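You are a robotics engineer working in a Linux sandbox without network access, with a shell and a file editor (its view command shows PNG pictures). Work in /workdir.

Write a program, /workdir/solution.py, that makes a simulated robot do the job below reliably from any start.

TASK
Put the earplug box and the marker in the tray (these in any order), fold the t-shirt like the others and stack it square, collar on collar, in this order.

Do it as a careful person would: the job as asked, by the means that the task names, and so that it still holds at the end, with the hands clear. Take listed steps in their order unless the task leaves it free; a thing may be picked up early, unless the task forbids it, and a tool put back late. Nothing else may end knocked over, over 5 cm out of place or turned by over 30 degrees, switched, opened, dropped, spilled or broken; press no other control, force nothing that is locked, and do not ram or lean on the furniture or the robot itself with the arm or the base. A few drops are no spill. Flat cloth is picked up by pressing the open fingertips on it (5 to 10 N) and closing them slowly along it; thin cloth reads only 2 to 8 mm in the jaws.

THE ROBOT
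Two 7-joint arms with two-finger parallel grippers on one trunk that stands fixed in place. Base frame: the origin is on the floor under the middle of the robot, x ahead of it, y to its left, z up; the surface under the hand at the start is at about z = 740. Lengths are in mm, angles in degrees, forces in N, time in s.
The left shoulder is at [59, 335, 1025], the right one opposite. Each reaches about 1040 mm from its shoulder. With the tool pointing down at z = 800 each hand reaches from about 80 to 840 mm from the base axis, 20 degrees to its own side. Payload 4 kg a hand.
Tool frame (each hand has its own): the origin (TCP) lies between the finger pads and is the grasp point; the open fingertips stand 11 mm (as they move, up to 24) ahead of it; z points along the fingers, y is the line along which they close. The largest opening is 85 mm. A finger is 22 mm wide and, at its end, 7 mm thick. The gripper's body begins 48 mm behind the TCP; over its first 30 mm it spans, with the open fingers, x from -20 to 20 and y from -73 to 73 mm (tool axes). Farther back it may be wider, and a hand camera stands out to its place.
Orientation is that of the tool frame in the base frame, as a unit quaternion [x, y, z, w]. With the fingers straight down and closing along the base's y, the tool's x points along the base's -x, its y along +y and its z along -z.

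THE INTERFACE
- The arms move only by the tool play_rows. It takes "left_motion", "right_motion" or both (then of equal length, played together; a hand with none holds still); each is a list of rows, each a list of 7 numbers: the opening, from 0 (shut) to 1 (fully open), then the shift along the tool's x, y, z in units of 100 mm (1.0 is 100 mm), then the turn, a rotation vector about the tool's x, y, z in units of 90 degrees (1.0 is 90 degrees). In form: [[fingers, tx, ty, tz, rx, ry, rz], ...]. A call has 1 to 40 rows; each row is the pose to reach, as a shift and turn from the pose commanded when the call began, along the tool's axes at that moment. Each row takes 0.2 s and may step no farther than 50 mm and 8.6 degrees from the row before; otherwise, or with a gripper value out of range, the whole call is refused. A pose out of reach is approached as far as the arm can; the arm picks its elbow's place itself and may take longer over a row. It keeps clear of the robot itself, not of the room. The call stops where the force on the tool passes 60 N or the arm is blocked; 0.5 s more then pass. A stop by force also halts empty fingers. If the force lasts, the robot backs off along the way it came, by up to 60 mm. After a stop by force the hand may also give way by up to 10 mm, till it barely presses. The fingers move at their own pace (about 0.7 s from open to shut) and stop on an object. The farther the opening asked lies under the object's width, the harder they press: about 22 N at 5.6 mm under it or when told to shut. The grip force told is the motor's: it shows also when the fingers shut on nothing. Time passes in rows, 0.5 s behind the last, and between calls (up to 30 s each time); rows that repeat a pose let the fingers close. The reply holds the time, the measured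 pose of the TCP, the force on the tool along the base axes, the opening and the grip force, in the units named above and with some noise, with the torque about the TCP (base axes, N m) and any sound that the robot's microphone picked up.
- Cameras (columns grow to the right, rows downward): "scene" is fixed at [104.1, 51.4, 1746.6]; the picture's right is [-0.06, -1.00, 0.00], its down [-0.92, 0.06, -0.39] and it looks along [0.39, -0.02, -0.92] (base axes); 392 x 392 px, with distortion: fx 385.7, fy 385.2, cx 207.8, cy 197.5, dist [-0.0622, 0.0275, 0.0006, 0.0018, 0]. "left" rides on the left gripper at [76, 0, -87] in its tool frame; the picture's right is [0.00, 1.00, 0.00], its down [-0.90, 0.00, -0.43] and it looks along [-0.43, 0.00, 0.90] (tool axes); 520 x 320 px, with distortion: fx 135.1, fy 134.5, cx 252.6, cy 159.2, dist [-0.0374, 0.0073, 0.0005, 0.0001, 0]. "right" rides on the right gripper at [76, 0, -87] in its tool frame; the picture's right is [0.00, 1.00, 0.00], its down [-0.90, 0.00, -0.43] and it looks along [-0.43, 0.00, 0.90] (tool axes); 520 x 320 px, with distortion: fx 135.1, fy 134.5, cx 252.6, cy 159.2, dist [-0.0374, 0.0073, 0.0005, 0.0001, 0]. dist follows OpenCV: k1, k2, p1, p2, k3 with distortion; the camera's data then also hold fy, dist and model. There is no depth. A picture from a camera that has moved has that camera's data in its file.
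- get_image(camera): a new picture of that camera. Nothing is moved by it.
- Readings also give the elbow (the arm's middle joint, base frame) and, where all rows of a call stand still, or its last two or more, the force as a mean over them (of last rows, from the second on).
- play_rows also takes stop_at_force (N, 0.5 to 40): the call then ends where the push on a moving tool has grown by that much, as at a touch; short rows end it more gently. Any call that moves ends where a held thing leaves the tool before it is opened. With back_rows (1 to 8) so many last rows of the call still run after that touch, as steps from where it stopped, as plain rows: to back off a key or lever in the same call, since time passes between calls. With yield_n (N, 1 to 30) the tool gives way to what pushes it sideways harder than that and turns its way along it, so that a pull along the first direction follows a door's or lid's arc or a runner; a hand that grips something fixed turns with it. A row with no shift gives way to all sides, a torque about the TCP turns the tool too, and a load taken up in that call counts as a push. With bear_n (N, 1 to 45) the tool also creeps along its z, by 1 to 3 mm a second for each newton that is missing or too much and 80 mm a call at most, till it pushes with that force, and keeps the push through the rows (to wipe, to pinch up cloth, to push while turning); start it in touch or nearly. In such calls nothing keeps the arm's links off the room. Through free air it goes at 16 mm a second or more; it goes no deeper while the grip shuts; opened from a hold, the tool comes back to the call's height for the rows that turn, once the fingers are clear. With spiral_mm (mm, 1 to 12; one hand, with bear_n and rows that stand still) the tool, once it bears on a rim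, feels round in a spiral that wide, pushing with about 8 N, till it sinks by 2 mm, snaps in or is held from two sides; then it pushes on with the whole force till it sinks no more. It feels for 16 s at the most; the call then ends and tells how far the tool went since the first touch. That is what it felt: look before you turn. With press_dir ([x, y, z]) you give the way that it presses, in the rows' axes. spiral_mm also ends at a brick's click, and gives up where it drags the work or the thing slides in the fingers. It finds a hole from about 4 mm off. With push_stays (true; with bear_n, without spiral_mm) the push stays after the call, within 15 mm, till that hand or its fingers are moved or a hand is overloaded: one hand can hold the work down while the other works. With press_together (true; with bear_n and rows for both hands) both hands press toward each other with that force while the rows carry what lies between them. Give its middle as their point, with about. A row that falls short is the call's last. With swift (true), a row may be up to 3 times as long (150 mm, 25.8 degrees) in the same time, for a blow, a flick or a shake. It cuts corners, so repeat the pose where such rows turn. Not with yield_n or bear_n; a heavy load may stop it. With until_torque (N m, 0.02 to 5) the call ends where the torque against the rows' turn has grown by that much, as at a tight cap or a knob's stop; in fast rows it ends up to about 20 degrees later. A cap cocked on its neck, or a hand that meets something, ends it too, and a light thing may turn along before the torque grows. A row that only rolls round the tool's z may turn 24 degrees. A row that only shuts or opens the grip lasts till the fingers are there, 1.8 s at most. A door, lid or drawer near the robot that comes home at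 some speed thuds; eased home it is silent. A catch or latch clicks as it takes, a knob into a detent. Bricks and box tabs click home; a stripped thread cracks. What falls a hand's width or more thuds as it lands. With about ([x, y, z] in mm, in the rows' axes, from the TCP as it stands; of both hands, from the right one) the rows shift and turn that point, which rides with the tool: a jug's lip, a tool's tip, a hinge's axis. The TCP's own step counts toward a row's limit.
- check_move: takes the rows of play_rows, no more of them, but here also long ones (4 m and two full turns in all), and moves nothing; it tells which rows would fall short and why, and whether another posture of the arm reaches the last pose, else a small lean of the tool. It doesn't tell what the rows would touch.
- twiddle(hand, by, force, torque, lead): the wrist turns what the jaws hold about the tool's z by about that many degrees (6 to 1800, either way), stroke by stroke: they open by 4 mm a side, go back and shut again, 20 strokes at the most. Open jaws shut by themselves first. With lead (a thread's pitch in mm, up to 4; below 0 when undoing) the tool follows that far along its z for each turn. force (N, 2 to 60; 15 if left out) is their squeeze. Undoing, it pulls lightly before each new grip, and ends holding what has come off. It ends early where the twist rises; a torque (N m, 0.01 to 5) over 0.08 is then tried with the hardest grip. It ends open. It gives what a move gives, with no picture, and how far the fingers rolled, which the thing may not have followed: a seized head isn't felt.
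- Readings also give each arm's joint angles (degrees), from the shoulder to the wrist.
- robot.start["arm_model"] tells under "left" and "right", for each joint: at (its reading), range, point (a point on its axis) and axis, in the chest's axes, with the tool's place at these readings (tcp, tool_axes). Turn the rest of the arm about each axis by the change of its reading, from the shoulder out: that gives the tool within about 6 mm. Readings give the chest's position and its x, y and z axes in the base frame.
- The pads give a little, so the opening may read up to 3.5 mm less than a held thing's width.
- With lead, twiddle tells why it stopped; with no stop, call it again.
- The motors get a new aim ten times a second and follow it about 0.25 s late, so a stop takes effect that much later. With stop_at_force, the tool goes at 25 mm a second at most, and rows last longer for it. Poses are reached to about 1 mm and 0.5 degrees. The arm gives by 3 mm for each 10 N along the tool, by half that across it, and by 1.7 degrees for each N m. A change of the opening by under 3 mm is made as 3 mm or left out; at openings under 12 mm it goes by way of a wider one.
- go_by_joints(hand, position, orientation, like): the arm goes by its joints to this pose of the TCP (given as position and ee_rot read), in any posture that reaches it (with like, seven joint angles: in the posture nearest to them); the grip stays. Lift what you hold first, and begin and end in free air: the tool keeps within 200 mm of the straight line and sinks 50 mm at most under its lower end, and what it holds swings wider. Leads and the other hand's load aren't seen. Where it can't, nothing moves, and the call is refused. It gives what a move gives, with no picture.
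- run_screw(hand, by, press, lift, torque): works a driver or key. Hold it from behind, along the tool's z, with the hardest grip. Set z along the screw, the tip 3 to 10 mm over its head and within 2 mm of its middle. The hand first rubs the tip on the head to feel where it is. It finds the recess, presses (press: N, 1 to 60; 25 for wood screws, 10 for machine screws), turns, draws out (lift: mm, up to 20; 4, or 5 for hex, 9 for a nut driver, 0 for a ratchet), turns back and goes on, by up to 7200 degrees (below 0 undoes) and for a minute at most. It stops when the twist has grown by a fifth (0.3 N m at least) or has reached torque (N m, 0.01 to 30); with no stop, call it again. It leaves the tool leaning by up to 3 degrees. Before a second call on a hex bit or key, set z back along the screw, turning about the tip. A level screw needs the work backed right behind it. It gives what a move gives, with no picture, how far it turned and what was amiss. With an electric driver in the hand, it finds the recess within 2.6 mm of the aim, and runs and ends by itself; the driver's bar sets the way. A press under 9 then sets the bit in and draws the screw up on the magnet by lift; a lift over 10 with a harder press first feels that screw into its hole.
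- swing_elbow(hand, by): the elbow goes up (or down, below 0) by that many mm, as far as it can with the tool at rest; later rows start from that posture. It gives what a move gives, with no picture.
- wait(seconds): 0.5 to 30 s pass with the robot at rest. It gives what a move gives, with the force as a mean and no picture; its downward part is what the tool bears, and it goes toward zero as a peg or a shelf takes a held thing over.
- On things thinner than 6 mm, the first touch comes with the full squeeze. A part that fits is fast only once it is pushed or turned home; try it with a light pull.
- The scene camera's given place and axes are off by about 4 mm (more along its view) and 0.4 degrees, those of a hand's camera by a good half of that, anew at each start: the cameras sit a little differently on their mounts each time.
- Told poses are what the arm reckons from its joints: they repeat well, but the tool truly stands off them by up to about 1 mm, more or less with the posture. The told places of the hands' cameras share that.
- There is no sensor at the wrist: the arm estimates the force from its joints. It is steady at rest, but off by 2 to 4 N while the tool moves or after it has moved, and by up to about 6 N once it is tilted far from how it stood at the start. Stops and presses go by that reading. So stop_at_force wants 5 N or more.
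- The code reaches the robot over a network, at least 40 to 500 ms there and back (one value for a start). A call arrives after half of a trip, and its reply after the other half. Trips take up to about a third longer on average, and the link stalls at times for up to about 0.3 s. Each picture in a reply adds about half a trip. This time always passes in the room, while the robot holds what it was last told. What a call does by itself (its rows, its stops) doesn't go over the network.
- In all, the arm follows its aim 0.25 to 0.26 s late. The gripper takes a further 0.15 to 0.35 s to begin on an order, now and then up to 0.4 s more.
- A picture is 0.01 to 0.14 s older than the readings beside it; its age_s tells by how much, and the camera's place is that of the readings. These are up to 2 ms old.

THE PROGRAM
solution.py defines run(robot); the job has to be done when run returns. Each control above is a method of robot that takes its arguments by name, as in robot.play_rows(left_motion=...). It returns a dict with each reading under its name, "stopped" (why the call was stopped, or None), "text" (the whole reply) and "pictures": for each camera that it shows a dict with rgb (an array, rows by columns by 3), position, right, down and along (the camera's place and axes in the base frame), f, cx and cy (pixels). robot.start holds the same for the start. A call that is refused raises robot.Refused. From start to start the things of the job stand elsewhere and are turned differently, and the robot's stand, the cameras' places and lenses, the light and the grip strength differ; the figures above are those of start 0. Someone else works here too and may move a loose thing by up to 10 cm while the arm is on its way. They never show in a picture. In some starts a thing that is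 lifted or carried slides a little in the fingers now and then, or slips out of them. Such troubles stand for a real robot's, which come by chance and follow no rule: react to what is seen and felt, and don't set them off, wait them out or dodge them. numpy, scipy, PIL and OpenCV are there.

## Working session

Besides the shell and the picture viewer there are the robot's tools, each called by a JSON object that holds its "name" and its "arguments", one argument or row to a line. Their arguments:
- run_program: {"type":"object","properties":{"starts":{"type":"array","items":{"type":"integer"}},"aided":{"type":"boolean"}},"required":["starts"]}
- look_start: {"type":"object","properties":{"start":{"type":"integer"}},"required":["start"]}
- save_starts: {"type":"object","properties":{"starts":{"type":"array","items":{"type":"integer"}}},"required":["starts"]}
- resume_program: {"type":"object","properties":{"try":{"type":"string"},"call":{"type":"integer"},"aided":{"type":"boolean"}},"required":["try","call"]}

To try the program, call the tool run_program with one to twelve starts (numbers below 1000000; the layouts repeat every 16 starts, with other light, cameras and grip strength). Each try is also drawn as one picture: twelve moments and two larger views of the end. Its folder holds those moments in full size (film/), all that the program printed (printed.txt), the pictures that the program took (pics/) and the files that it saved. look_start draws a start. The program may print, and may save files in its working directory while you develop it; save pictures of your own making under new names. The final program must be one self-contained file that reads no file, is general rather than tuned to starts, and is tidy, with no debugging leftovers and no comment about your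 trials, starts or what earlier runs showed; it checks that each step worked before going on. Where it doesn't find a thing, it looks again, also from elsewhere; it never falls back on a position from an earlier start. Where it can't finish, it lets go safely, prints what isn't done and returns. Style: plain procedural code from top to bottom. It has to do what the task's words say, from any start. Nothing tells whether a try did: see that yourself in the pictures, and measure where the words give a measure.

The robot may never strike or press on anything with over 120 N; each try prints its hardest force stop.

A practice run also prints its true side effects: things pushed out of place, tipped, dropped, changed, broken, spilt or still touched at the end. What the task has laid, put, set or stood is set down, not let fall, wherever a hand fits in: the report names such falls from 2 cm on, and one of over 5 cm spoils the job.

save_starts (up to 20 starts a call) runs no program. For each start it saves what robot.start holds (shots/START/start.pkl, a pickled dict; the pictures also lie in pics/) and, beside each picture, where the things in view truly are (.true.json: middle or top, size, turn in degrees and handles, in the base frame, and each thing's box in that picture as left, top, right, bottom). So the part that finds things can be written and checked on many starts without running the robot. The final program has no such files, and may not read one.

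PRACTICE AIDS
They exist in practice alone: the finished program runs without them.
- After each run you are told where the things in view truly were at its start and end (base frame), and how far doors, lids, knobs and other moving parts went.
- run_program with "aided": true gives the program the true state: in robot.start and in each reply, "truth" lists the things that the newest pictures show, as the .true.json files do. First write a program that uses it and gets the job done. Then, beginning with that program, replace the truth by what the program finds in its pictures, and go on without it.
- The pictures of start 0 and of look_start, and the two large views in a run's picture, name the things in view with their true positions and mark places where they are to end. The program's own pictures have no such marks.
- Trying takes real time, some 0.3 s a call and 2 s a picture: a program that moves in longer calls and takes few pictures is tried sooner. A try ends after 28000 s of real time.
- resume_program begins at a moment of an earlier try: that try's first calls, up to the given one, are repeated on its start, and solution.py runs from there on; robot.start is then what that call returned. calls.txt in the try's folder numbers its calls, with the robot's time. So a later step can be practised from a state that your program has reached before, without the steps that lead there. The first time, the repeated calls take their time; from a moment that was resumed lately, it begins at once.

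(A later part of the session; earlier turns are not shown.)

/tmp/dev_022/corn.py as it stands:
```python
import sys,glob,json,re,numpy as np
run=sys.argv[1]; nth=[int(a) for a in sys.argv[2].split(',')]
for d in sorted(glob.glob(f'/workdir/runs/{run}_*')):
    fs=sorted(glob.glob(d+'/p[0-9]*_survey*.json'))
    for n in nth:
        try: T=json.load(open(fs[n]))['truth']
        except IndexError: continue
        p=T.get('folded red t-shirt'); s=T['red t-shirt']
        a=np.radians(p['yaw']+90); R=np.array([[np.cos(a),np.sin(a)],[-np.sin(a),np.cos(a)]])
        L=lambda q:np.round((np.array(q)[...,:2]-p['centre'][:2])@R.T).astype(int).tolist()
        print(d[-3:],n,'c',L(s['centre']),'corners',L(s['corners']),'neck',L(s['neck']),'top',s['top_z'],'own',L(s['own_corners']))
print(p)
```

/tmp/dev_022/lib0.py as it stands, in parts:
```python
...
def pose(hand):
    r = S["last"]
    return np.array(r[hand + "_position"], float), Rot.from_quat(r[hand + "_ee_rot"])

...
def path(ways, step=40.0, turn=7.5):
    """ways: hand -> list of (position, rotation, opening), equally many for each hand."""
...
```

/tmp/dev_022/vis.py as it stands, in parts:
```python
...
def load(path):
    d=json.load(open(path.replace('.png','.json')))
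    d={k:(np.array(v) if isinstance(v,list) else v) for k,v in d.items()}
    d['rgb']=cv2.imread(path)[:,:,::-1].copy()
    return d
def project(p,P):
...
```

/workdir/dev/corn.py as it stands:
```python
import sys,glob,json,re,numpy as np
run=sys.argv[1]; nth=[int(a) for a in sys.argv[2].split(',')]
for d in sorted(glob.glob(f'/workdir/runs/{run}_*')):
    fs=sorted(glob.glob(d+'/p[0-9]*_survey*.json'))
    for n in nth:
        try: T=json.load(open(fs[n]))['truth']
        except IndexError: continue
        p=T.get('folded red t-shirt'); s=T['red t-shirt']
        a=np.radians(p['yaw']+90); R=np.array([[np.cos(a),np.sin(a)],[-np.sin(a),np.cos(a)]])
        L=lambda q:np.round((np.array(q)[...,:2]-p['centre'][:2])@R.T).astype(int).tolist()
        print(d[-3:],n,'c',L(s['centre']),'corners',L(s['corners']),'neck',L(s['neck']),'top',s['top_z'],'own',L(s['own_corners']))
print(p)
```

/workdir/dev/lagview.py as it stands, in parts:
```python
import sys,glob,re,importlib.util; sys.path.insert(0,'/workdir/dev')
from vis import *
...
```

```bash
cd /workdir; cp fin/final_037.py solution.py; for d in runs/051_*; do echo ${d: -3} $(grep "NOTE lag" $d/log.txt); grep "NOTE above" $d/log.txt | sed 's/.*mid/   mid/'; done; python3 dev/corn.py 051 -1 | sed 's/ own.*//' | head -12
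cat > dev/aview2.py <<'E'
"""aview2.py RUN starts: the 'above' pictures in the frame of the pile's true pose"""
import sys,glob,os; sys.path.insert(0,'/workdir/dev')
from vis import *
cols=[]; s=1.45; z=795.
for i in sys.argv[2].split(','):
  ims=[]
  for f in sorted(glob.glob(f'/workdir/runs/{sys.argv[1]}_start{i}/p*_above_right.png')):
    p=load(f); t=p['truth']['folded red t-shirt']; pose=[*t['centre'][:2],t['yaw']+90]
    U,V=np.meshgrid(np.arange(205,-215,-s),np.arange(180,-180,-s),indexing='ij'); a=np.radians(pose[2])
    X=pose[0]+U*np.cos(a)-V*np.sin(a); Y=pose[1]+U*np.sin(a)+V*np.cos(a)
    u,v=project(p,np.stack([X,Y,np.full_like(X,z)],-1))
    im=cv2.remap(p['rgb'][:,:,::-1].copy(),u.astype('f4'),v.astype('f4'),cv2.INTER_CUBIC).astype(np.float32)
    im=np.clip(im*min(2.2,200/np.percentile(im[:,:,2],70)),0,255).astype(np.uint8)
    for uu in (-186,186): im[int((205-uu)/s),::5]=(0,255,255)
    for vv in (-143,0,143): im[::5 if vv else 12,int((180-vv)/s)]=(0,255,255)
    cv2.putText(im,i,(3,im.shape[0]-5),0,.4,(255,255,255)); ims.append(im)
  cols.append(np.vstack(ims))
cv2.imwrite(sys.argv[3],np.hstack(cols))
E
python3 dev/aview2.py 051 523,525,527,529,532,534 /tmp/s.png; python3 dev/aview2.py 051 524,526,528,531,533,535 /tmp/s2.png
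```

```text
523 NOTE lag 22.785714285714285
   mid [-12.   2.] neck [174.   1.] corners [[-165, 139], [-182, -121], [159, -136], [158, 147]] top 820.0
   mid [-13.   1.] neck [174.  -0.] corners [[-167, 138], [-183, -124], [157, -137], [157, 144]] top 816.0
   mid [-14.   2.] neck [174.  -0.] corners [[-168, 141], [-183, -123], [157, -137], [157, 144]] top 816.0
   mid [-15.   1.] neck [174.  -1.] corners [[-171, 137], [-184, -124], [155, -136], [154, 136]] top 816.0
524 NOTE lag 13.5
   mid [-18.   9.] neck [168.   3.] corners [[-168, 164], [-182, -114], [147, -131], [156, 146]] top 817.0
   mid [-18.  12.] neck [168.   5.] corners [[-167, 168], [-183, -110], [148, -126], [155, 146]] top 816.0
   mid [-20.  10.] neck [167.   4.] corners [[-170, 165], [-185, -115], [147, -127], [155, 145]] top 813.0
   mid [-19.  11.] neck [166.   8.] corners [[-171, 165], [-184, -115], [148, -125], [155, 148]] top 813.0
525 NOTE lag 14.5
   mid [-13.   2.] neck [174.  -4.] corners [[-161, 153], [-182, -128], [164, -129], [156, 139]] top 816.0
   mid [-15.  -0.] neck [172.  -6.] corners [[-165, 149], [-182, -132], [162, -129], [151, 140]] top 814.0
   mid [-15.   1.] neck [172.  -6.] corners [[-166, 151], [-183, -132], [157, -131], [152, 140]] top 814.0
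   mid [-16.  -0.] neck [171.  -7.] corners [[-166, 150], [-183, -133], [155, -133], [151, 134]] top 814.0
526 NOTE lag 19.785714285714285
   mid [-14.  -0.] neck [167.   7.] corners [[-154, 148], [-178, -120], [148, -142], [149, 149]] top 826.0
   mid [-15.   1.] neck [167.   7.] corners [[-163, 146], [-178, -120], [148, -142], [149, 149]] top 826.0
   mid [-16.  -1.] neck [166.   5.] corners [[-165, 146], [-178, -125], [147, -143], [148, 147]] top 819.0
   mid [-16.   0.] neck [166.   7.] corners [[-165, 146], [-178, -124], [148, -141], [148, 148]] top 820.0
527 NOTE lag 23.0
   mid [-19.   1.] neck [167.   1.] corners [[-167, 151], [-188, -113], [143, -147], [151, 149]] top 824.0
   mid [-21.  -1.] neck [167.  -1.] corners [[-162, 157], [-189, -119], [142, -148], [152, 145]] top 818.0
   mid [-21.   0.] neck [167.  -1.] corners [[-170, 153], [-179, -129], [142, -147], [152, 145]] top 818.0
   mid [-23.  -1.] neck [166.  -3.] corners [[-166, 157], [-181, -131], [139, -146], [150, 137]] top 817.0
528 NOTE lag 30.0
   mid [-10.   5.] neck [175.  -8.] corners [[-167, 142], [-179, -114], [162, -133], [154, 149]] top 816.0
   mid [-11.   6.] neck [175.  -7.] corners [[-162, 154], [-179, -114], [162, -131], [154, 149]] top 815.0
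   mid [-12.   4.] neck [174.  -8.] corners [[-165, 149], [-180, -118], [161, -131], [154, 145]] top 813.0
   mid [-12.   5.] neck [172.  -6.] corners [[-165, 150], [-180, -118], [161, -129], [153, 148]] top 813.0
529 NOTE lag 15.8125
   mid [-20.  -6.] neck [171.  -4.] corners [[-188, -150], [153, -141], [156, 142], [-161, 153]] top 817.0
   mid [-21.  -7.] neck [171.  -5.] corners [[-188, -151], [152, -140], [155, 133], [-164, 150]] top 815.0
   mid [-21.  -6.] neck [170.  -5.] corners [[-188, -149], [151, -139], [156, 136], [-166, 152]] top 816.0
   mid [-22.  -6.] neck [170.  -5.] corners [[-189, -150], [151, -139], [156, 135], [-166, 151]] top 814.0
531 NOTE lag 10.0
   mid [-16.  -1.] neck [169.  -2.] corners [[-165, 149], [-189, -121], [154, -139], [155, 140]] top 815.0
   mid [-17.   0.] neck [168.  -1.] corners [[-166, 153], [-190, -120], [154, -134], [154, 140]] top 815.0
   mid [-19.  -3.] neck [167.  -3.] corners [[-170, 148], [-192, -126], [151, -135], [152, 138]] top 813.0
   mid [-19.  -3.] neck [166.  -1.] corners [[-170, 148], [-192, -126], [152, -135], [152, 139]] top 814.0
532 NOTE lag 12.799999999999997
   mid [-11.   2.] neck [181.  11.] corners [[-179, -124], [158, -137], [161, 145], [-155, 156]] top 815.0
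   mid [-11.   1.] neck [180.  10.] corners [[-181, -127], [158, -137], [161, 144], [-161, 148]] top 814.0
   mid [-12.   2.] neck [180.  12.] corners [[-181, -125], [157, -132], [160, 144], [-157, 156]] top 813.0
   mid [-13.   1.] neck [179.  10.] corners [[-182, -127], [155, -134], [155, 148], [-169, 143]] top 811.0
533 NOTE lag 9.615384615384613
   mid [-7. -1.] neck [177.   4.] corners [[-161, 147], [-176, -124], [160, -145], [163, 135]] top 819.0
   mid [-8.  1.] neck [177.   4.] corners [[-161, 149], [-176, -124], [160, -142], [163, 135]] top 819.0
   mid [-8.  0.] neck [177.   4.] corners [[-163, 147], [-179, -128], [160, -143], [162, 134]] top 814.0
   mid [-8.  1.] neck [177.   6.] corners [[-163, 148], [-179, -127], [161, -140], [152, 144]] top 816.0
534 NOTE lag -8.055555555555557
   mid [-6. -4.] neck [178.  24.] corners [[-165, 135], [-168, -124], [163, -138], [149, 158]] top 820.0
   mid [-7. -6.] neck [178.  22.] corners [[-167, 134], [-173, -127], [162, -140], [150, 154]] top 814.0
   mid [-7. -5.] neck [178.  22.] corners [[-168, 136], [-173, -127], [162, -140], [150, 154]] top 813.0
   mid [-7. -7.] neck [176.  21.] corners [[-168, 133], [-173, -127], [158, -144], [138, 157]] top 814.0
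535 NOTE lag 19.200000000000003
   mid [-8.  7.] neck [181. -11.] corners [[-168, 150], [-176, -119], [173, -125], [159, 146]] top 815.0
   mid [-9.  8.] neck [181. -11.] corners [[-168, 151], [-176, -118], [168, -129], [159, 146]] top 816.0
   mid [-9.  7.] neck [180. -11.] corners [[-169, 150], [-176, -121], [167, -131], [159, 145]] top 813.0
   mid [-9.  8.] neck [179.  -9.] corners [[-169, 150], [-176, -121], [168, -130], [158, 149]] top 813.0
523 -1 c [-17, -10] corners [[-173, 125], [-186, -136], [153, -147], [151, 125]] neck [171, -12] top 815.0
524 -1 c [-20, 10] corners [[-170, 164], [-184, -116], [148, -124], [153, 149]] neck [166, 9] top 813.0
525 -1 c [-18, -12] corners [[-169, 137], [-185, -145], [152, -146], [149, 123]] neck [168, -19] top 814.0
526 -1 c [-19, -13] corners [[-168, 133], [-182, -137], [145, -154], [145, 134]] neck [163, -6] top 820.0
527 -1 c [-26, -15] corners [[-178, 134], [-181, -147], [138, -158], [145, 125]] neck [163, -14] top 817.0
528 -1 c [-13, -2] corners [[-166, 144], [-181, -124], [160, -137], [153, 141]] neck [172, -13] top 813.0
529 -1 c [-22, -11] corners [[-189, -156], [152, -144], [156, 131], [-167, 145]] neck [171, -10] top 814.0
531 -1 c [-21, -5] corners [[-169, 149], [-197, -125], [145, -142], [152, 132]] neck [164, -9] top 814.0
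532 -1 c [-12, -2] corners [[-182, -129], [155, -137], [156, 145], [-160, 148]] neck [180, 7] top 811.0
533 -1 c [-9, -2] corners [[-163, 145], [-180, -130], [159, -144], [152, 139]] neck [177, 2] top 815.0
534 -1 c [-9, -10] corners [[-169, 131], [-175, -130], [157, -147], [139, 153]] neck [177, 17] top 814.0
535 -1 c [-11, 0] corners [[-171, 143], [-177, -129], [166, -138], [157, 140]] neck [178, -17] top 814.0
```

View /tmp/s.png

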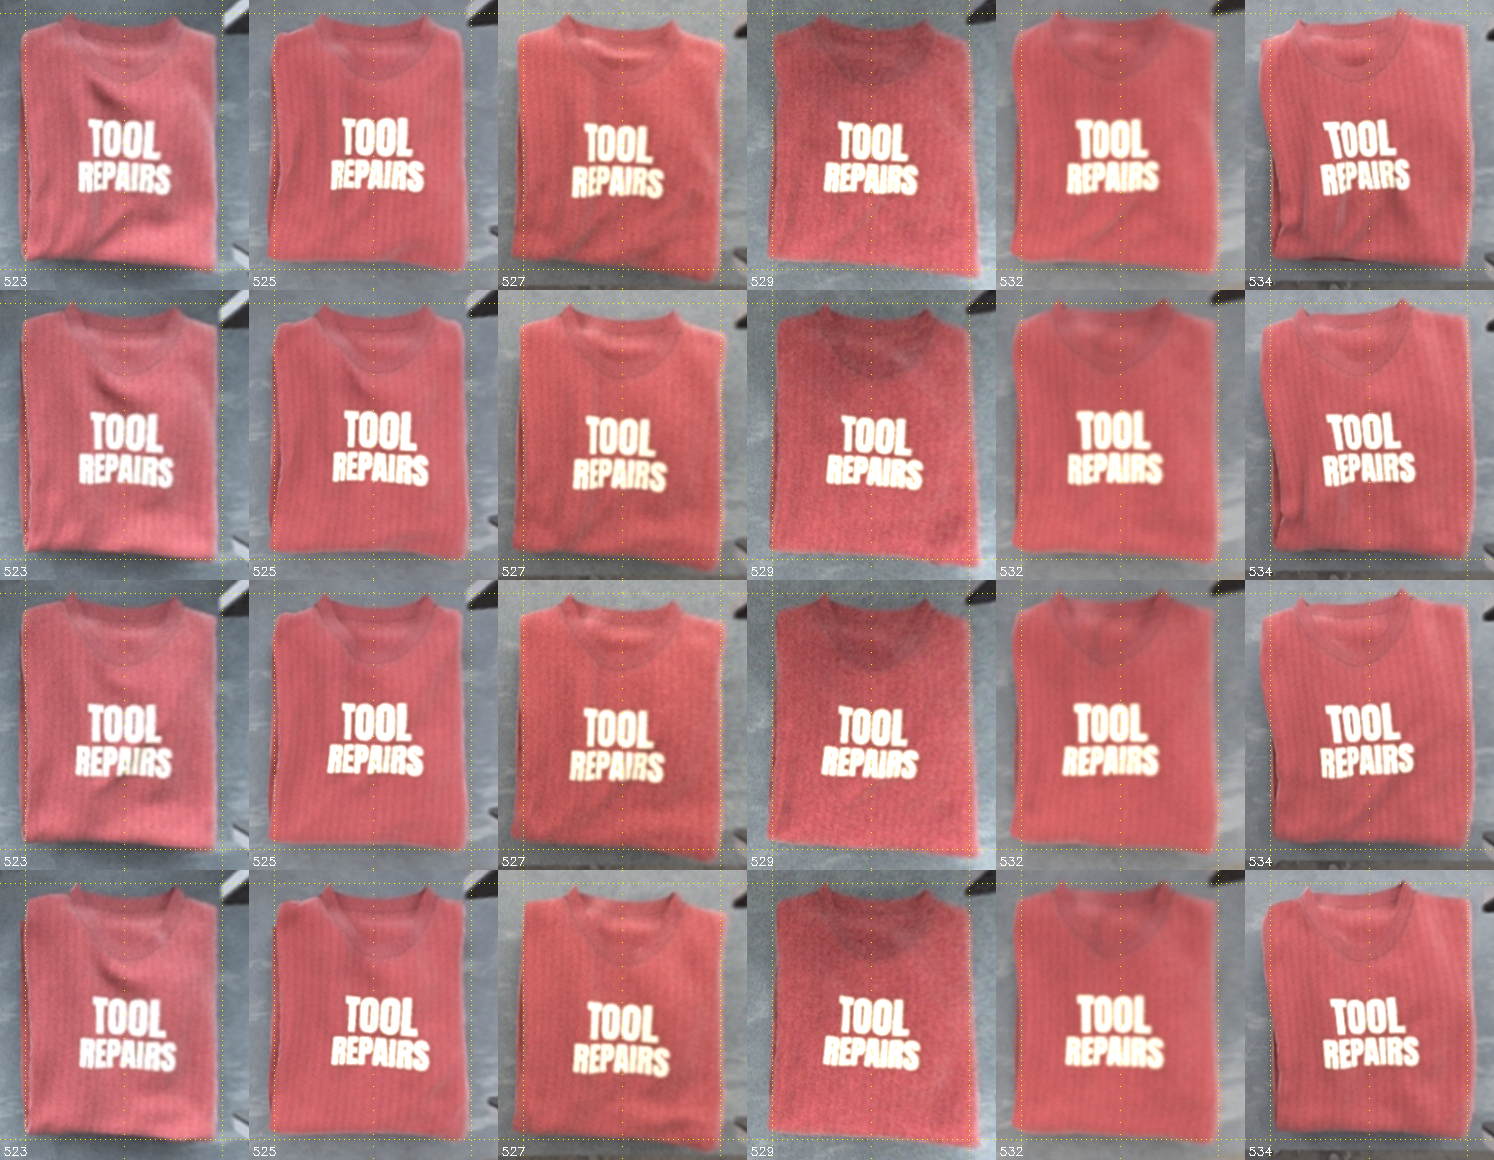

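View /tmp/s2.png

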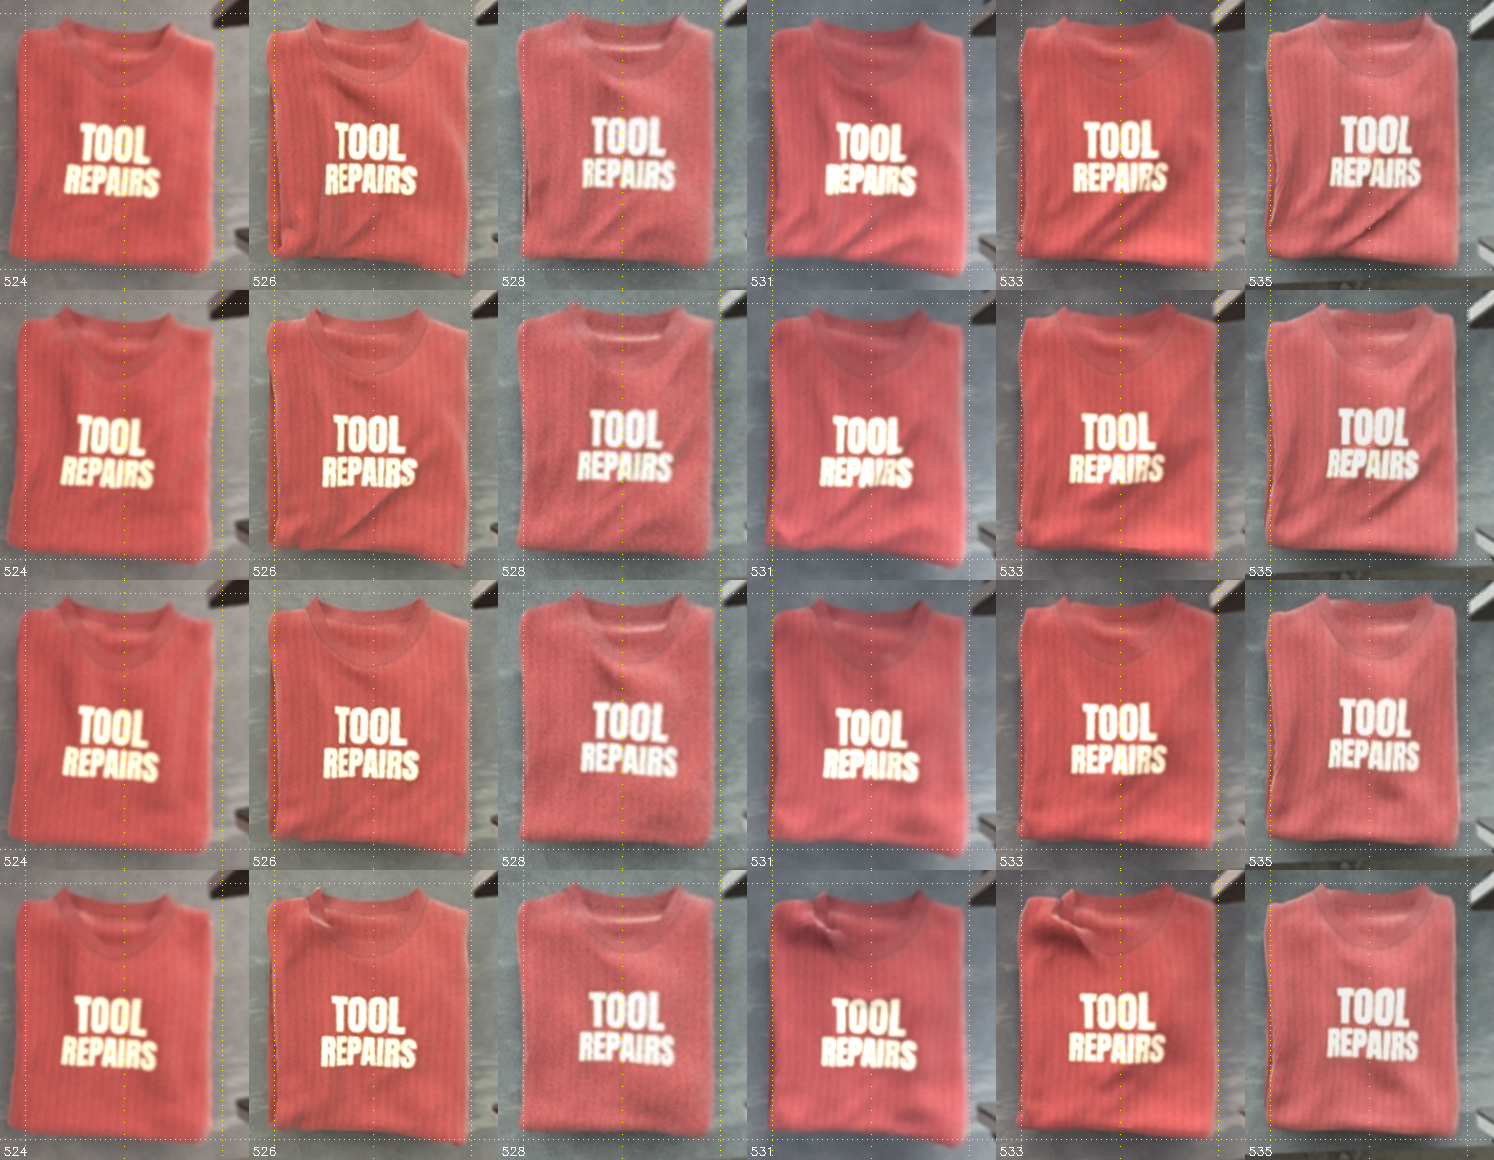

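```bash
cd /workdir; ls; wc -l fin/final.py fin/final_037.py solution.py; grep -n "TUGS\|AHEAD\|CREEP" fin/final.py
```

```text
dev
fin
pics
runs
shots
solution.py
start0
  1060 fin/final.py
  1045 fin/final_037.py
  1045 solution.py
  3150 total
861:AHEAD = 20.0  # how far ahead of its place the shirt is aimed, as its fold rolls out toward the robot
865:CREEP = 9.0  # how far the shirt is drawn beyond that, as it creeps back while the pile slides
867:TUGS = [((-138, -75), 14, (-12, -14)), ((-135, 90), 8, (-5, 16))]  # for smoothing: place on the pile, height and way
963:                    along = holds[hand].point[0] + apart - (fold + collar) / 2 + AHEAD
972:    v, pull = axes(pile)[1], np.clip(CREEP + 0.6 * collar_lag(pile), 0, 32)
994:    for spot, height, tug in TUGS:
```

```bash
cd /workdir; sed -n 1,420p fin/final.py
```

```text
"""Puts the earplug box and the marker in the tray, then folds the t-shirt and stacks it on the pile.

The t-shirt lies front down. Its sides are folded in and its hem is folded up; then both hands turn it over onto the
pile. As the pile lies beyond the left hand's reach, it is slid nearer for this and afterwards slid back.

Lengths are in mm and angles in degrees, in the base frame. A pose is (x, y, heading). In a garment's own frame,
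u runs from the hem toward the collar and v to the left.
"""
from collections import namedtuple

import cv2
import numpy as np
from scipy.optimize import minimize
from scipy.spatial.transform import Rotation as Rot

HANDS = ("left", "right")
SHOULDER = {"left": np.array([59.0, 335.0, 1025.0]), "right": np.array([59.0, -335.0, 1025.0])}
UPPER_ARM, FOREARM = 420.8, 314.4
POSTURE = [0, 25, -35, 80, 15, 80, 145]  # joint angles with the elbow up, from which the hand can turn to the front
TIP = 23.0  # the shut fingertips stand this far ahead of the TCP
WRIST = 309.5 + TIP  # and this far ahead of the wrist's centre
TABLE = 740.0
PILE_TOP = TABLE + 39
PILE_HALF = 143.0  # half the width of the folded shirts

HEM, NECK = 249.0, 680.0  # half the hem's width, and from the hem to the neck
HALF, WAIST = 160.0, 145.0  # half the width between the side folds, at the shoulders and at the hem
CUFF_LOW, CUFF_TOP, SHOULDER_TIP = np.array([(397.0, 298.0), (535.0, 385.0), (648.0, 212.0)])
OPEN_SIDE = [(0, HEM), (420, HEM), CUFF_LOW, CUFF_TOP, SHOULDER_TIP, (700, 75), (NECK, 30)]
FOLDED_SIDE = [(0, WAIST), (673, HALF), (700, 75), (NECK, 30)]
PACKET_SIDE = [(-185, HALF), (158, HALF), (185, 75), (165, 30)]
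PILE_SIDE = [(-179, 138), (146, 138), (168, 78), (152, 35)]
STACK_SIDE = [(-182, PILE_HALF), (153, PILE_HALF), (180, 75), (160, 30)]

S = {}  # the robot, its last reply and the openings last asked for


class Trouble(Exception):
    """A step did not work out."""


# ---------------------------------------------------------------- calling the robot

def ask(control, **arguments):
    """The reply to a call that may safely be made again if it is refused."""
    for _ in range(4):
        try:
            return getattr(S["robot"], control)(**arguments)
        except S["robot"].Refused as refusal:
            print(f"A call was refused: {refusal}.")
    raise Trouble(f"the robot keeps refusing {control}")


def order(control, **arguments):
    """Orders a move; False if it was refused. It may then have been made in part, so the readings are taken anew."""
    try:
        S["last"] = getattr(S["robot"], control)(**arguments)
        return True
    except S["robot"].Refused as refusal:
        print(f"A call was refused: {refusal}.")
        S["last"] = ask("wait", seconds=0.5)
        return False


# ---------------------------------------------------------------- geometry

def unit(angle):
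    return np.array([np.cos(np.radians(angle)), np.sin(np.radians(angle))])


def heading(vector):
    return float(np.degrees(np.arctan2(vector[1], vector[0])))


def wrap(angle, centre, period=360.0):
    return (angle - centre + period / 2) % period - period / 2 + centre


def axes(pose):
    return np.array([unit(pose[2]), unit(pose[2] + 90)])


def place(pose, points):
    """Points given as (u, v) in the frame of the pose, in the base frame."""
    return np.asarray(pose[:2]) + np.asarray(points) @ axes(pose)


def local(pose, points):
    """Points given in the base frame, as (u, v) in the frame of the pose."""
    return (np.asarray(points) - pose[:2]) @ axes(pose).T


def moved(pose, shift, turn=0.0):
    return np.r_[place(pose, shift), pose[2] + turn]


def rectangle(length, breadth):
    return np.array([(-1, -1), (1, -1), (1, 1), (-1, 1)]) * (length / 2, breadth / 2)


def garment(left, right):
    return np.array([(u, -v) for u, v in right] + [(u, v) for u, v in left[::-1]], float)


# ---------------------------------------------------------------- seeing

Model = namedtuple("Model", "colour outline low high")  # the outline reaches from the height low to the height high
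MODELS = {
    "earplug box": Model("pink", rectangle(55, 40), TABLE, TABLE + 22),
    "marker": Model("bright", rectangle(120, 15), TABLE + 7, TABLE + 11),
    "tray": Model("blue", rectangle(160, 110), TABLE + 26, TABLE + 30),
    "flat shirt": Model("red", garment(OPEN_SIDE, OPEN_SIDE), TABLE + 2, TABLE + 2),
    "shirt with one side folded": Model("red", garment(FOLDED_SIDE, OPEN_SIDE), TABLE + 3, TABLE + 3),
    "shirt with both sides folded": Model("red", garment(FOLDED_SIDE, FOLDED_SIDE), TABLE + 6, TABLE + 6),
    "folded shirt": Model("red", garment(PACKET_SIDE, PACKET_SIDE), TABLE + 12, TABLE + 12),
    "pile": Model("red", garment(PILE_SIDE, PILE_SIDE), TABLE + 30, TABLE + 30),
    "pile with the shirt": Model("red", garment(STACK_SIDE, STACK_SIDE), TABLE + 45, TABLE + 45),
}


def look(hand):
    return dict(ask("get_image", camera=hand)["pictures"][hand], opening=width(hand))


def colours_at(picture, points, z):
    """The picture's colours at a grid of (x, y) points of height z, and which of these points it shows."""
    rays = np.dstack([points, np.full(points.shape[:2], z)]) - picture["position"]
    depth = rays @ picture["along"]
    x, y = rays @ picture["right"] / np.maximum(depth, 1), rays @ picture["down"] / np.maximum(depth, 1)
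    k1, k2, p1, p2, k3 = picture["dist"]
    r2 = x * x + y * y
    gain = 1 + r2 * (k1 + r2 * (k2 + r2 * k3))
    column = picture["cx"] + picture["f"] * (x * gain + 2 * p1 * x * y + p2 * (r2 + 2 * x * x))
    row = picture["cy"] + picture["fy"] * (y * gain + p1 * (r2 + 2 * y * y) + 2 * p2 * x * y)
    rows, columns = picture["rgb"].shape[:2]
    in_view = (depth > 1) & (r2 < 6) & (column > 0) & (column < columns - 1) & (row > 0) & (row < rows - 1)
    aside, below = abs(column - picture["cx"]) - 0.56 * picture["opening"], row - picture["cy"]
    off_the_fingers = (below < 9 + 0.65 * np.maximum(aside - 24, 0)) | ((aside < -9) & (below < 75))
    shown = in_view & off_the_fingers
    image = cv2.GaussianBlur(picture["rgb"].astype(np.float32), (0, 0), 0.6)
    column, row = (np.where(shown, a, 0).astype(np.float32) for a in (column, row))
    return cv2.remap(image, column, row, cv2.INTER_LINEAR), shown


def likeness(pictures, colour, points, z):
    """How like the colour the grid's points look, from -1 to 1, and 0 where no picture shows them."""
    total = np.zeros(points.shape[:2], np.float32)
    for picture in pictures:
        rgb, shown = colours_at(picture, points, z)
        r, g, b = cv2.split(rgb)
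        if colour == "red":
            margin = np.minimum(0.72 * r - g, 1.22 * g + 6 - b) / (0.1 * r + 3)
        elif colour == "pink":
            pale = 0.3 * (255 - g) + 8
            margin = np.minimum(r - g - np.minimum(0.16 * r, pale), b - g - np.minimum(0.19 * g, pale)) / (0.06 * r + 3)
        elif colour == "blue":
            margin = np.minimum(0.66 * b - r, 0.88 * b - g) / (0.1 * b + 3)
        else:  # brighter than its surroundings, and near a yellow cap
            around, peak = cv2.medianBlur(g.astype(np.uint8), 41), cv2.dilate(g, np.ones((13, 13)))
            level = np.maximum(0.6 * around + 0.4 * peak, np.minimum(1.15 * around + 6, 225))
            margin = np.minimum(g - level, np.minimum(g - 0.74 * r, 1.25 * r - b)) / 10
            cap = shown & (margin > 0) & (b < 0.8 * g)
            margin[cv2.distanceTransform((~cap).astype(np.uint8), cv2.DIST_L2, 5) > 80] = -1
        total += np.clip(margin, -1, 1) * shown
    return np.clip(total, -1, 1)


def filled(shape, polygon, grow=0):
    mask = cv2.fillPoly(np.zeros(shape, np.uint8), [np.round(polygon).astype(np.int32)], 1)
    return cv2.dilate(mask, cv2.getStructuringElement(cv2.MORPH_ELLIPSE, (2 * grow + 1, 2 * grow + 1))) > 0


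def without_holes(view, convex):
    """A likeness map with the insides of its blobs filled, so that print and shadows don't count against them."""
    blobs = cv2.findContours((view > 0).astype(np.uint8), cv2.RETR_EXTERNAL, cv2.CHAIN_APPROX_NONE)[0]
    if convex:
        blobs = [cv2.convexHull(blob) for blob in blobs]
    solid = cv2.erode(cv2.drawContours(np.zeros(view.shape, np.uint8), blobs, -1, 1, -1), np.ones((3, 3)))
    return np.where(solid > 0, abs(np.sign(view)), view)


def best_guesses(view, allowed, outline, turns):
    """The three best poses, in pixels, for the outline among the allowed places of a likeness map."""
    radius, guesses = int(np.linalg.norm(outline, axis=1).max()) + 5, []
    for turn in turns:
        polygon = place((radius, radius, turn), outline)
        inside, wider = (filled((2 * radius + 1, 2 * radius + 1), polygon, grow) for grow in (0, 4))
        rim = wider & ~inside
        score = cv2.filter2D(view, -1, inside / inside.sum() - 0.5 * rim / rim.sum(), borderType=cv2.BORDER_CONSTANT)
        score[~allowed] = -9
        row, column = np.unravel_index(score.argmax(), score.shape)
        guesses.append((score[row, column], column, row, turn))
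    return np.array(sorted(guesses)[-3:])[:, 1:]


def fit(pictures, name, near, within):
    """How well the named thing matches the pictures at best, within that distance of near, and its pose there."""
    colour, outline, low, high = MODELS[name]
    cloth = colour == "red"
    step, coarse, turns = (3.0, 4, range(-60, 61, 5)) if cloth else (1.5, 2, range(-90, 90, 10))
    z, eye = (low + high) / 2, pictures[0]["position"]
    extent = within + np.linalg.norm(outline, axis=1).max() + 60
    offsets = np.dstack(np.meshgrid(*[np.arange(-extent, extent, step)] * 2))
    origin = near + offsets[0, 0]
    view = without_holes(likeness(pictures, colour, near + offsets, z), convex=not cloth)
    sums = np.cumsum(view, axis=1) - view / 2

    def silhouette(pose):
        points = place(pose, outline)
        if high > low:
            scales = [(eye[2] - z) / (eye[2] - level) for level in (low, high)]
            points = np.vstack([eye[:2] + (points - eye[:2]) * scale for scale in scales])
            points = cv2.convexHull(points.astype(np.float32), clockwise=False)[:, 0]
        return (points - origin) / step

    def misfit(pose):
        """Minus the likeness inside the silhouette, summed along its boundary."""
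        corners = silhouette(pose)
        sides = np.roll(corners, -1, axis=0) - corners
        samples = (corners[:, None] + sides[:, None] * np.linspace(0.01, 0.99, 50)[:, None]).astype(np.float32)
        values = cv2.remap(sums, samples, None, cv2.INTER_LINEAR, borderMode=cv2.BORDER_REPLICATE)
        return -values.mean(axis=1) @ sides[:, 1]

    cell = step * coarse
    allowed = np.linalg.norm(offsets[::coarse, ::coarse], axis=2) <= within
    fits = []
    for guess in best_guesses(cv2.blur(view, (coarse, coarse))[::coarse, ::coarse], allowed, outline / cell, turns):
        simplex = np.r_[origin + cell * guess[:2], guess[2]] + np.vstack([np.zeros(3), np.diag([cell, cell, 4])])
        options = dict(initial_simplex=simplex, xatol=0.1, fatol=0.1)
        pose = minimize(misfit, simplex[0], method="Nelder-Mead", options=options).x
        inside, wider = (filled(view.shape, silhouette(pose), grow) for grow in (0, 10))
        either = (inside & (view != 0)) | (wider & (view > 0))
        fits.append(((inside & (view > 0)).sum() / max(either.sum(), 0.6 * inside.sum(), 1), pose))
    return max(fits, key=lambda found: found[0])


def locate(pictures, name, near, within):
    """The pose of the named thing, if the pictures show it within that distance of near; else None."""
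    match, pose = fit(pictures, name, near, within)
    return pose if match > (0.85 if MODELS[name].colour == "red" else 0.55) else None


def edge(pictures, pose, a, b, z, reach=30):
    """The two ends of the cloth's edge near the line from a to b, in the pose's frame. The cloth lies on its left."""
    a, b = np.array([a, b], float)
    out = unit(heading(b - a) - 90)
    along, across = np.linspace(0, 1, 21), np.arange(-reach - 5.0, reach + 6.0)
    red = likeness(pictures, "red", place(pose, a + along[:, None, None] * (b - a) + across[:, None] * out), z)
    found = []
    for part, profile in zip(along, red):
        steps = [i for i in range(5, len(across) - 6) if profile[i - 4:i + 1].min() > 0 > profile[i + 1:i + 6].max()]
        if steps:
            i = min(steps, key=lambda i: abs(across[i]))
            found.append((part, across[i] + profile[i] / (profile[i] - profile[i + 1])))
    if len(found) < 7:
        raise Trouble("an edge of the cloth is not where it should be")
    part, offset = np.array(found).T
    i, j = np.triu_indices(len(part), 3)
    slope = np.median((offset[j] - offset[i]) / (part[j] - part[i]))
    start = np.median(offset - slope * part)
    return np.array([a + start * out, b + (start + slope) * out])


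# ---------------------------------------------------------------- moving

def state(xy, z, head, lean=(0.0, 0.0), opening=0.0):
    """A hand's state: where its shut fingertips are, the heading of its camera's side, its lean and its opening.
    The lean is the angle of the fingers from straight down, as a vector that points their way."""
    return np.array([xy[0], xy[1], z, head, lean[0], lean[1], opening], float)


def changed(s, shift=(0.0, 0.0), rise=0.0, z=None, lean=None, opening=None):
    return state(s[:2] + shift, s[2] + rise if z is None else z, s[3], s[4:6] if lean is None else lean,
                 s[6] if opening is None else opening)


def swing(lean):
    return Rot.from_rotvec(np.radians([lean[1], -lean[0], 0.0]))


def rotation(s):
    return swing(s[4:6]) * Rot.from_euler("z", s[3], degrees=True) * Rot.from_quat([1, 0, 0, 0])


def pointing(s):
    return rotation(s).apply([0, 0, 1])


def to_wrist(hand, s):
    """The vector from the shoulder to the wrist's centre."""
    return s[:3] - WRIST * pointing(s) - SHOULDER[hand]


def from_shoulder(hand, xy):
    return heading(xy - SHOULDER[hand][:2])


def now(hand):
    turn = Rot.from_quat(S["last"][hand + "_ee_rot"])
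    z = turn.apply([0, 0, 1])
    lean = np.degrees(np.arccos(np.clip(-z[2], -1, 1))) * unit(heading(z))
    head = heading((swing(lean).inv() * turn).apply([1, 0, 0]))
    tip = S["last"][hand + "_position"] + TIP * z
    return state(tip, tip[2], wrap(head, -50 if hand == "left" else 50), lean, S["opening"][hand])


def width(hand):
    return S["last"][hand + "_gripper_width"]


def in_reach(hand, s, toward=None, span=724.0):
    """The state, leaned (away from the shoulder, or toward a heading) just enough for the wrist to lie within span
    of the shoulder and not to bend too far."""
    s = np.array(s, float)
    way = unit(from_shoulder(hand, s[:2]) if toward is None else toward)
    while np.linalg.norm(s[4:6]) < 90:
        arm = to_wrist(hand, s)
        length = np.linalg.norm(arm)
        if length <= span:
            arm /= length
            down = arm[2] * arm - [0, 0, 1]
            cosine = min(1.0, (FOREARM ** 2 + length ** 2 - UPPER_ARM ** 2) / (2 * FOREARM * length))
            forearm = cosine * arm + np.sqrt(1 - cosine ** 2) * down / np.linalg.norm(down)
            if forearm @ pointing(s) > np.cos(np.radians(102)):
                break
        s[4:6] += 0.5 * way
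    return s


def in_steps(ways, step):
    """The hands' lists of states, filled in so that the hands pass them together and no step is too long."""
    last, rows = {hand: now(hand) for hand in ways}, {hand: [] for hand in ways}
    for k in range(max(len(way) for way in ways.values())):
        goal = {hand: way[min(k, len(way) - 1)] for hand, way in ways.items()}
        count = 1
        for hand in ways:
            change = goal[hand] - last[hand]
            roll, tilt = abs(change[3]), np.linalg.norm(change[4:6])
            turn = np.hypot(roll, tilt) + 0.3 * min(roll, tilt)
            count = max(count, int(np.ceil(np.linalg.norm(change[:3]) / step)), int(np.ceil(turn / 8.2)))
        for hand in ways:
            rows[hand] += list(np.linspace(last[hand], goal[hand], count + 1)[1:])
        last = goal
    return rows


def as_row(hand, s):
    back = Rot.from_quat(S["last"][hand + "_ee_rot"]).inv()
    shift = back.apply(s[:3] - TIP * pointing(s) - S["last"][hand + "_position"])
    return np.r_[np.clip(s[6] / 85, 0, 1), shift / 100, (back * rotation(s)).as_rotvec() / (np.pi / 2)].tolist()


def play(rows, **options):
    """Plays each hand's states in one call. If that is broken off, goes on from those nearest to the hands."""
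    for _ in range(3):
        motions = {hand + "_motion": [as_row(hand, s) for s in way] for hand, way in rows.items()}
        if order("play_rows", **motions, **options):
            S["opening"].update({hand: way[-1][6] for hand, way in rows.items()})
            return
        gaps = [np.array(way) - changed(now(hand), opening=width(hand)) for hand, way in rows.items()]
        reached = np.linalg.norm(gaps, axis=(0, 2)).argmin()
        S["opening"].update({hand: way[reached][6] for hand, way in rows.items()})
        rows = in_steps({hand: way[reached:] for hand, way in rows.items()}, 46.0)
    raise Trouble("a move was refused")


def move(ways, step=45.0, tolerance=20.0, per_call=36, **options):
    """Takes each hand through its list of states. True if they got there, False after a touch that was asked for."""
    rows = in_steps({hand: [in_reach(hand, s) for s in way] for hand, way in in_steps(ways, step).items()}, 46.0)
    for first in range(0, max(len(way) for way in rows.values()), per_call):
        parts = {hand: way[first:first + per_call] for hand, way in rows.items()}
        play(parts, **options)
        if S["last"]["stopped"] and "stop_at_force" in options:
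            return False
        short = max(np.linalg.norm(now(hand)[:3] - part[-1][:3]) for hand, part in parts.items())
        if S["last"]["stopped"] or short > tolerance:
            raise Trouble(f"a move ended early ({S['last']['stopped'] or 'out of reach'})")
    return True


def travel(goals, height=880.0):
    """Takes the hands to their states by way of a safe height."""
    ways = {}
    for hand, goal in goals.items():
        here = now(hand)
        ways[hand] = [changed(here, z=max(here[2], height)), changed(goal, z=max(goal[2], height)), goal]
    move(ways)


def get_ready():
    """Takes the hands to where the arms have room, and unwinds an arm whose joints would soon meet their ends."""
    move({"left": [state((480, 150), 1030, -180, opening=85)], "right": [state((520, -420), 1030, 155, opening=85)]},
         tolerance=np.inf)
    for hand in HANDS:
        if abs(np.subtract(S["last"][hand + "_joint angles"], POSTURE)).max() > 100:
            S["last"] = ask("go_by_joints", hand=hand, position=S["last"][hand + "_position"],
                            orientation=S["last"][hand + "_ee_rot"], like=POSTURE)
            if S["last"]["stopped"]:
                raise Trouble(f"the {hand} arm could not be unwound")


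def raise_elbow(hand):
    """Swings the elbow back to its highest place if it has sunk to the side, where it might meet the room."""
    arm = to_wrist(hand, now(hand))
    length = np.linalg.norm(arm)
    spread = np.arccos(min(1.0, (UPPER_ARM ** 2 + length ** 2 - FOREARM ** 2) / (2 * UPPER_ARM * length)))
    sunk = SHOULDER[hand][2] + UPPER_ARM * np.sin(np.arcsin(arm[2] / length) + spread) - S["last"][hand + "_elbow"][2]
    if sunk > 25:
        order("swing_elbow", hand=hand, by=float(sunk))


def park_left():
    """Takes the left hand out of the way, with its elbow kept up."""
    raise_elbow("left")
    travel({"left": state((400, 270), 930, -20, opening=85)})


def let_go():
    """Sets down what the hands hold, opens them and lifts them clear."""
    holding = [hand for hand in HANDS if S["opening"][hand] < width(hand) - 1]
```

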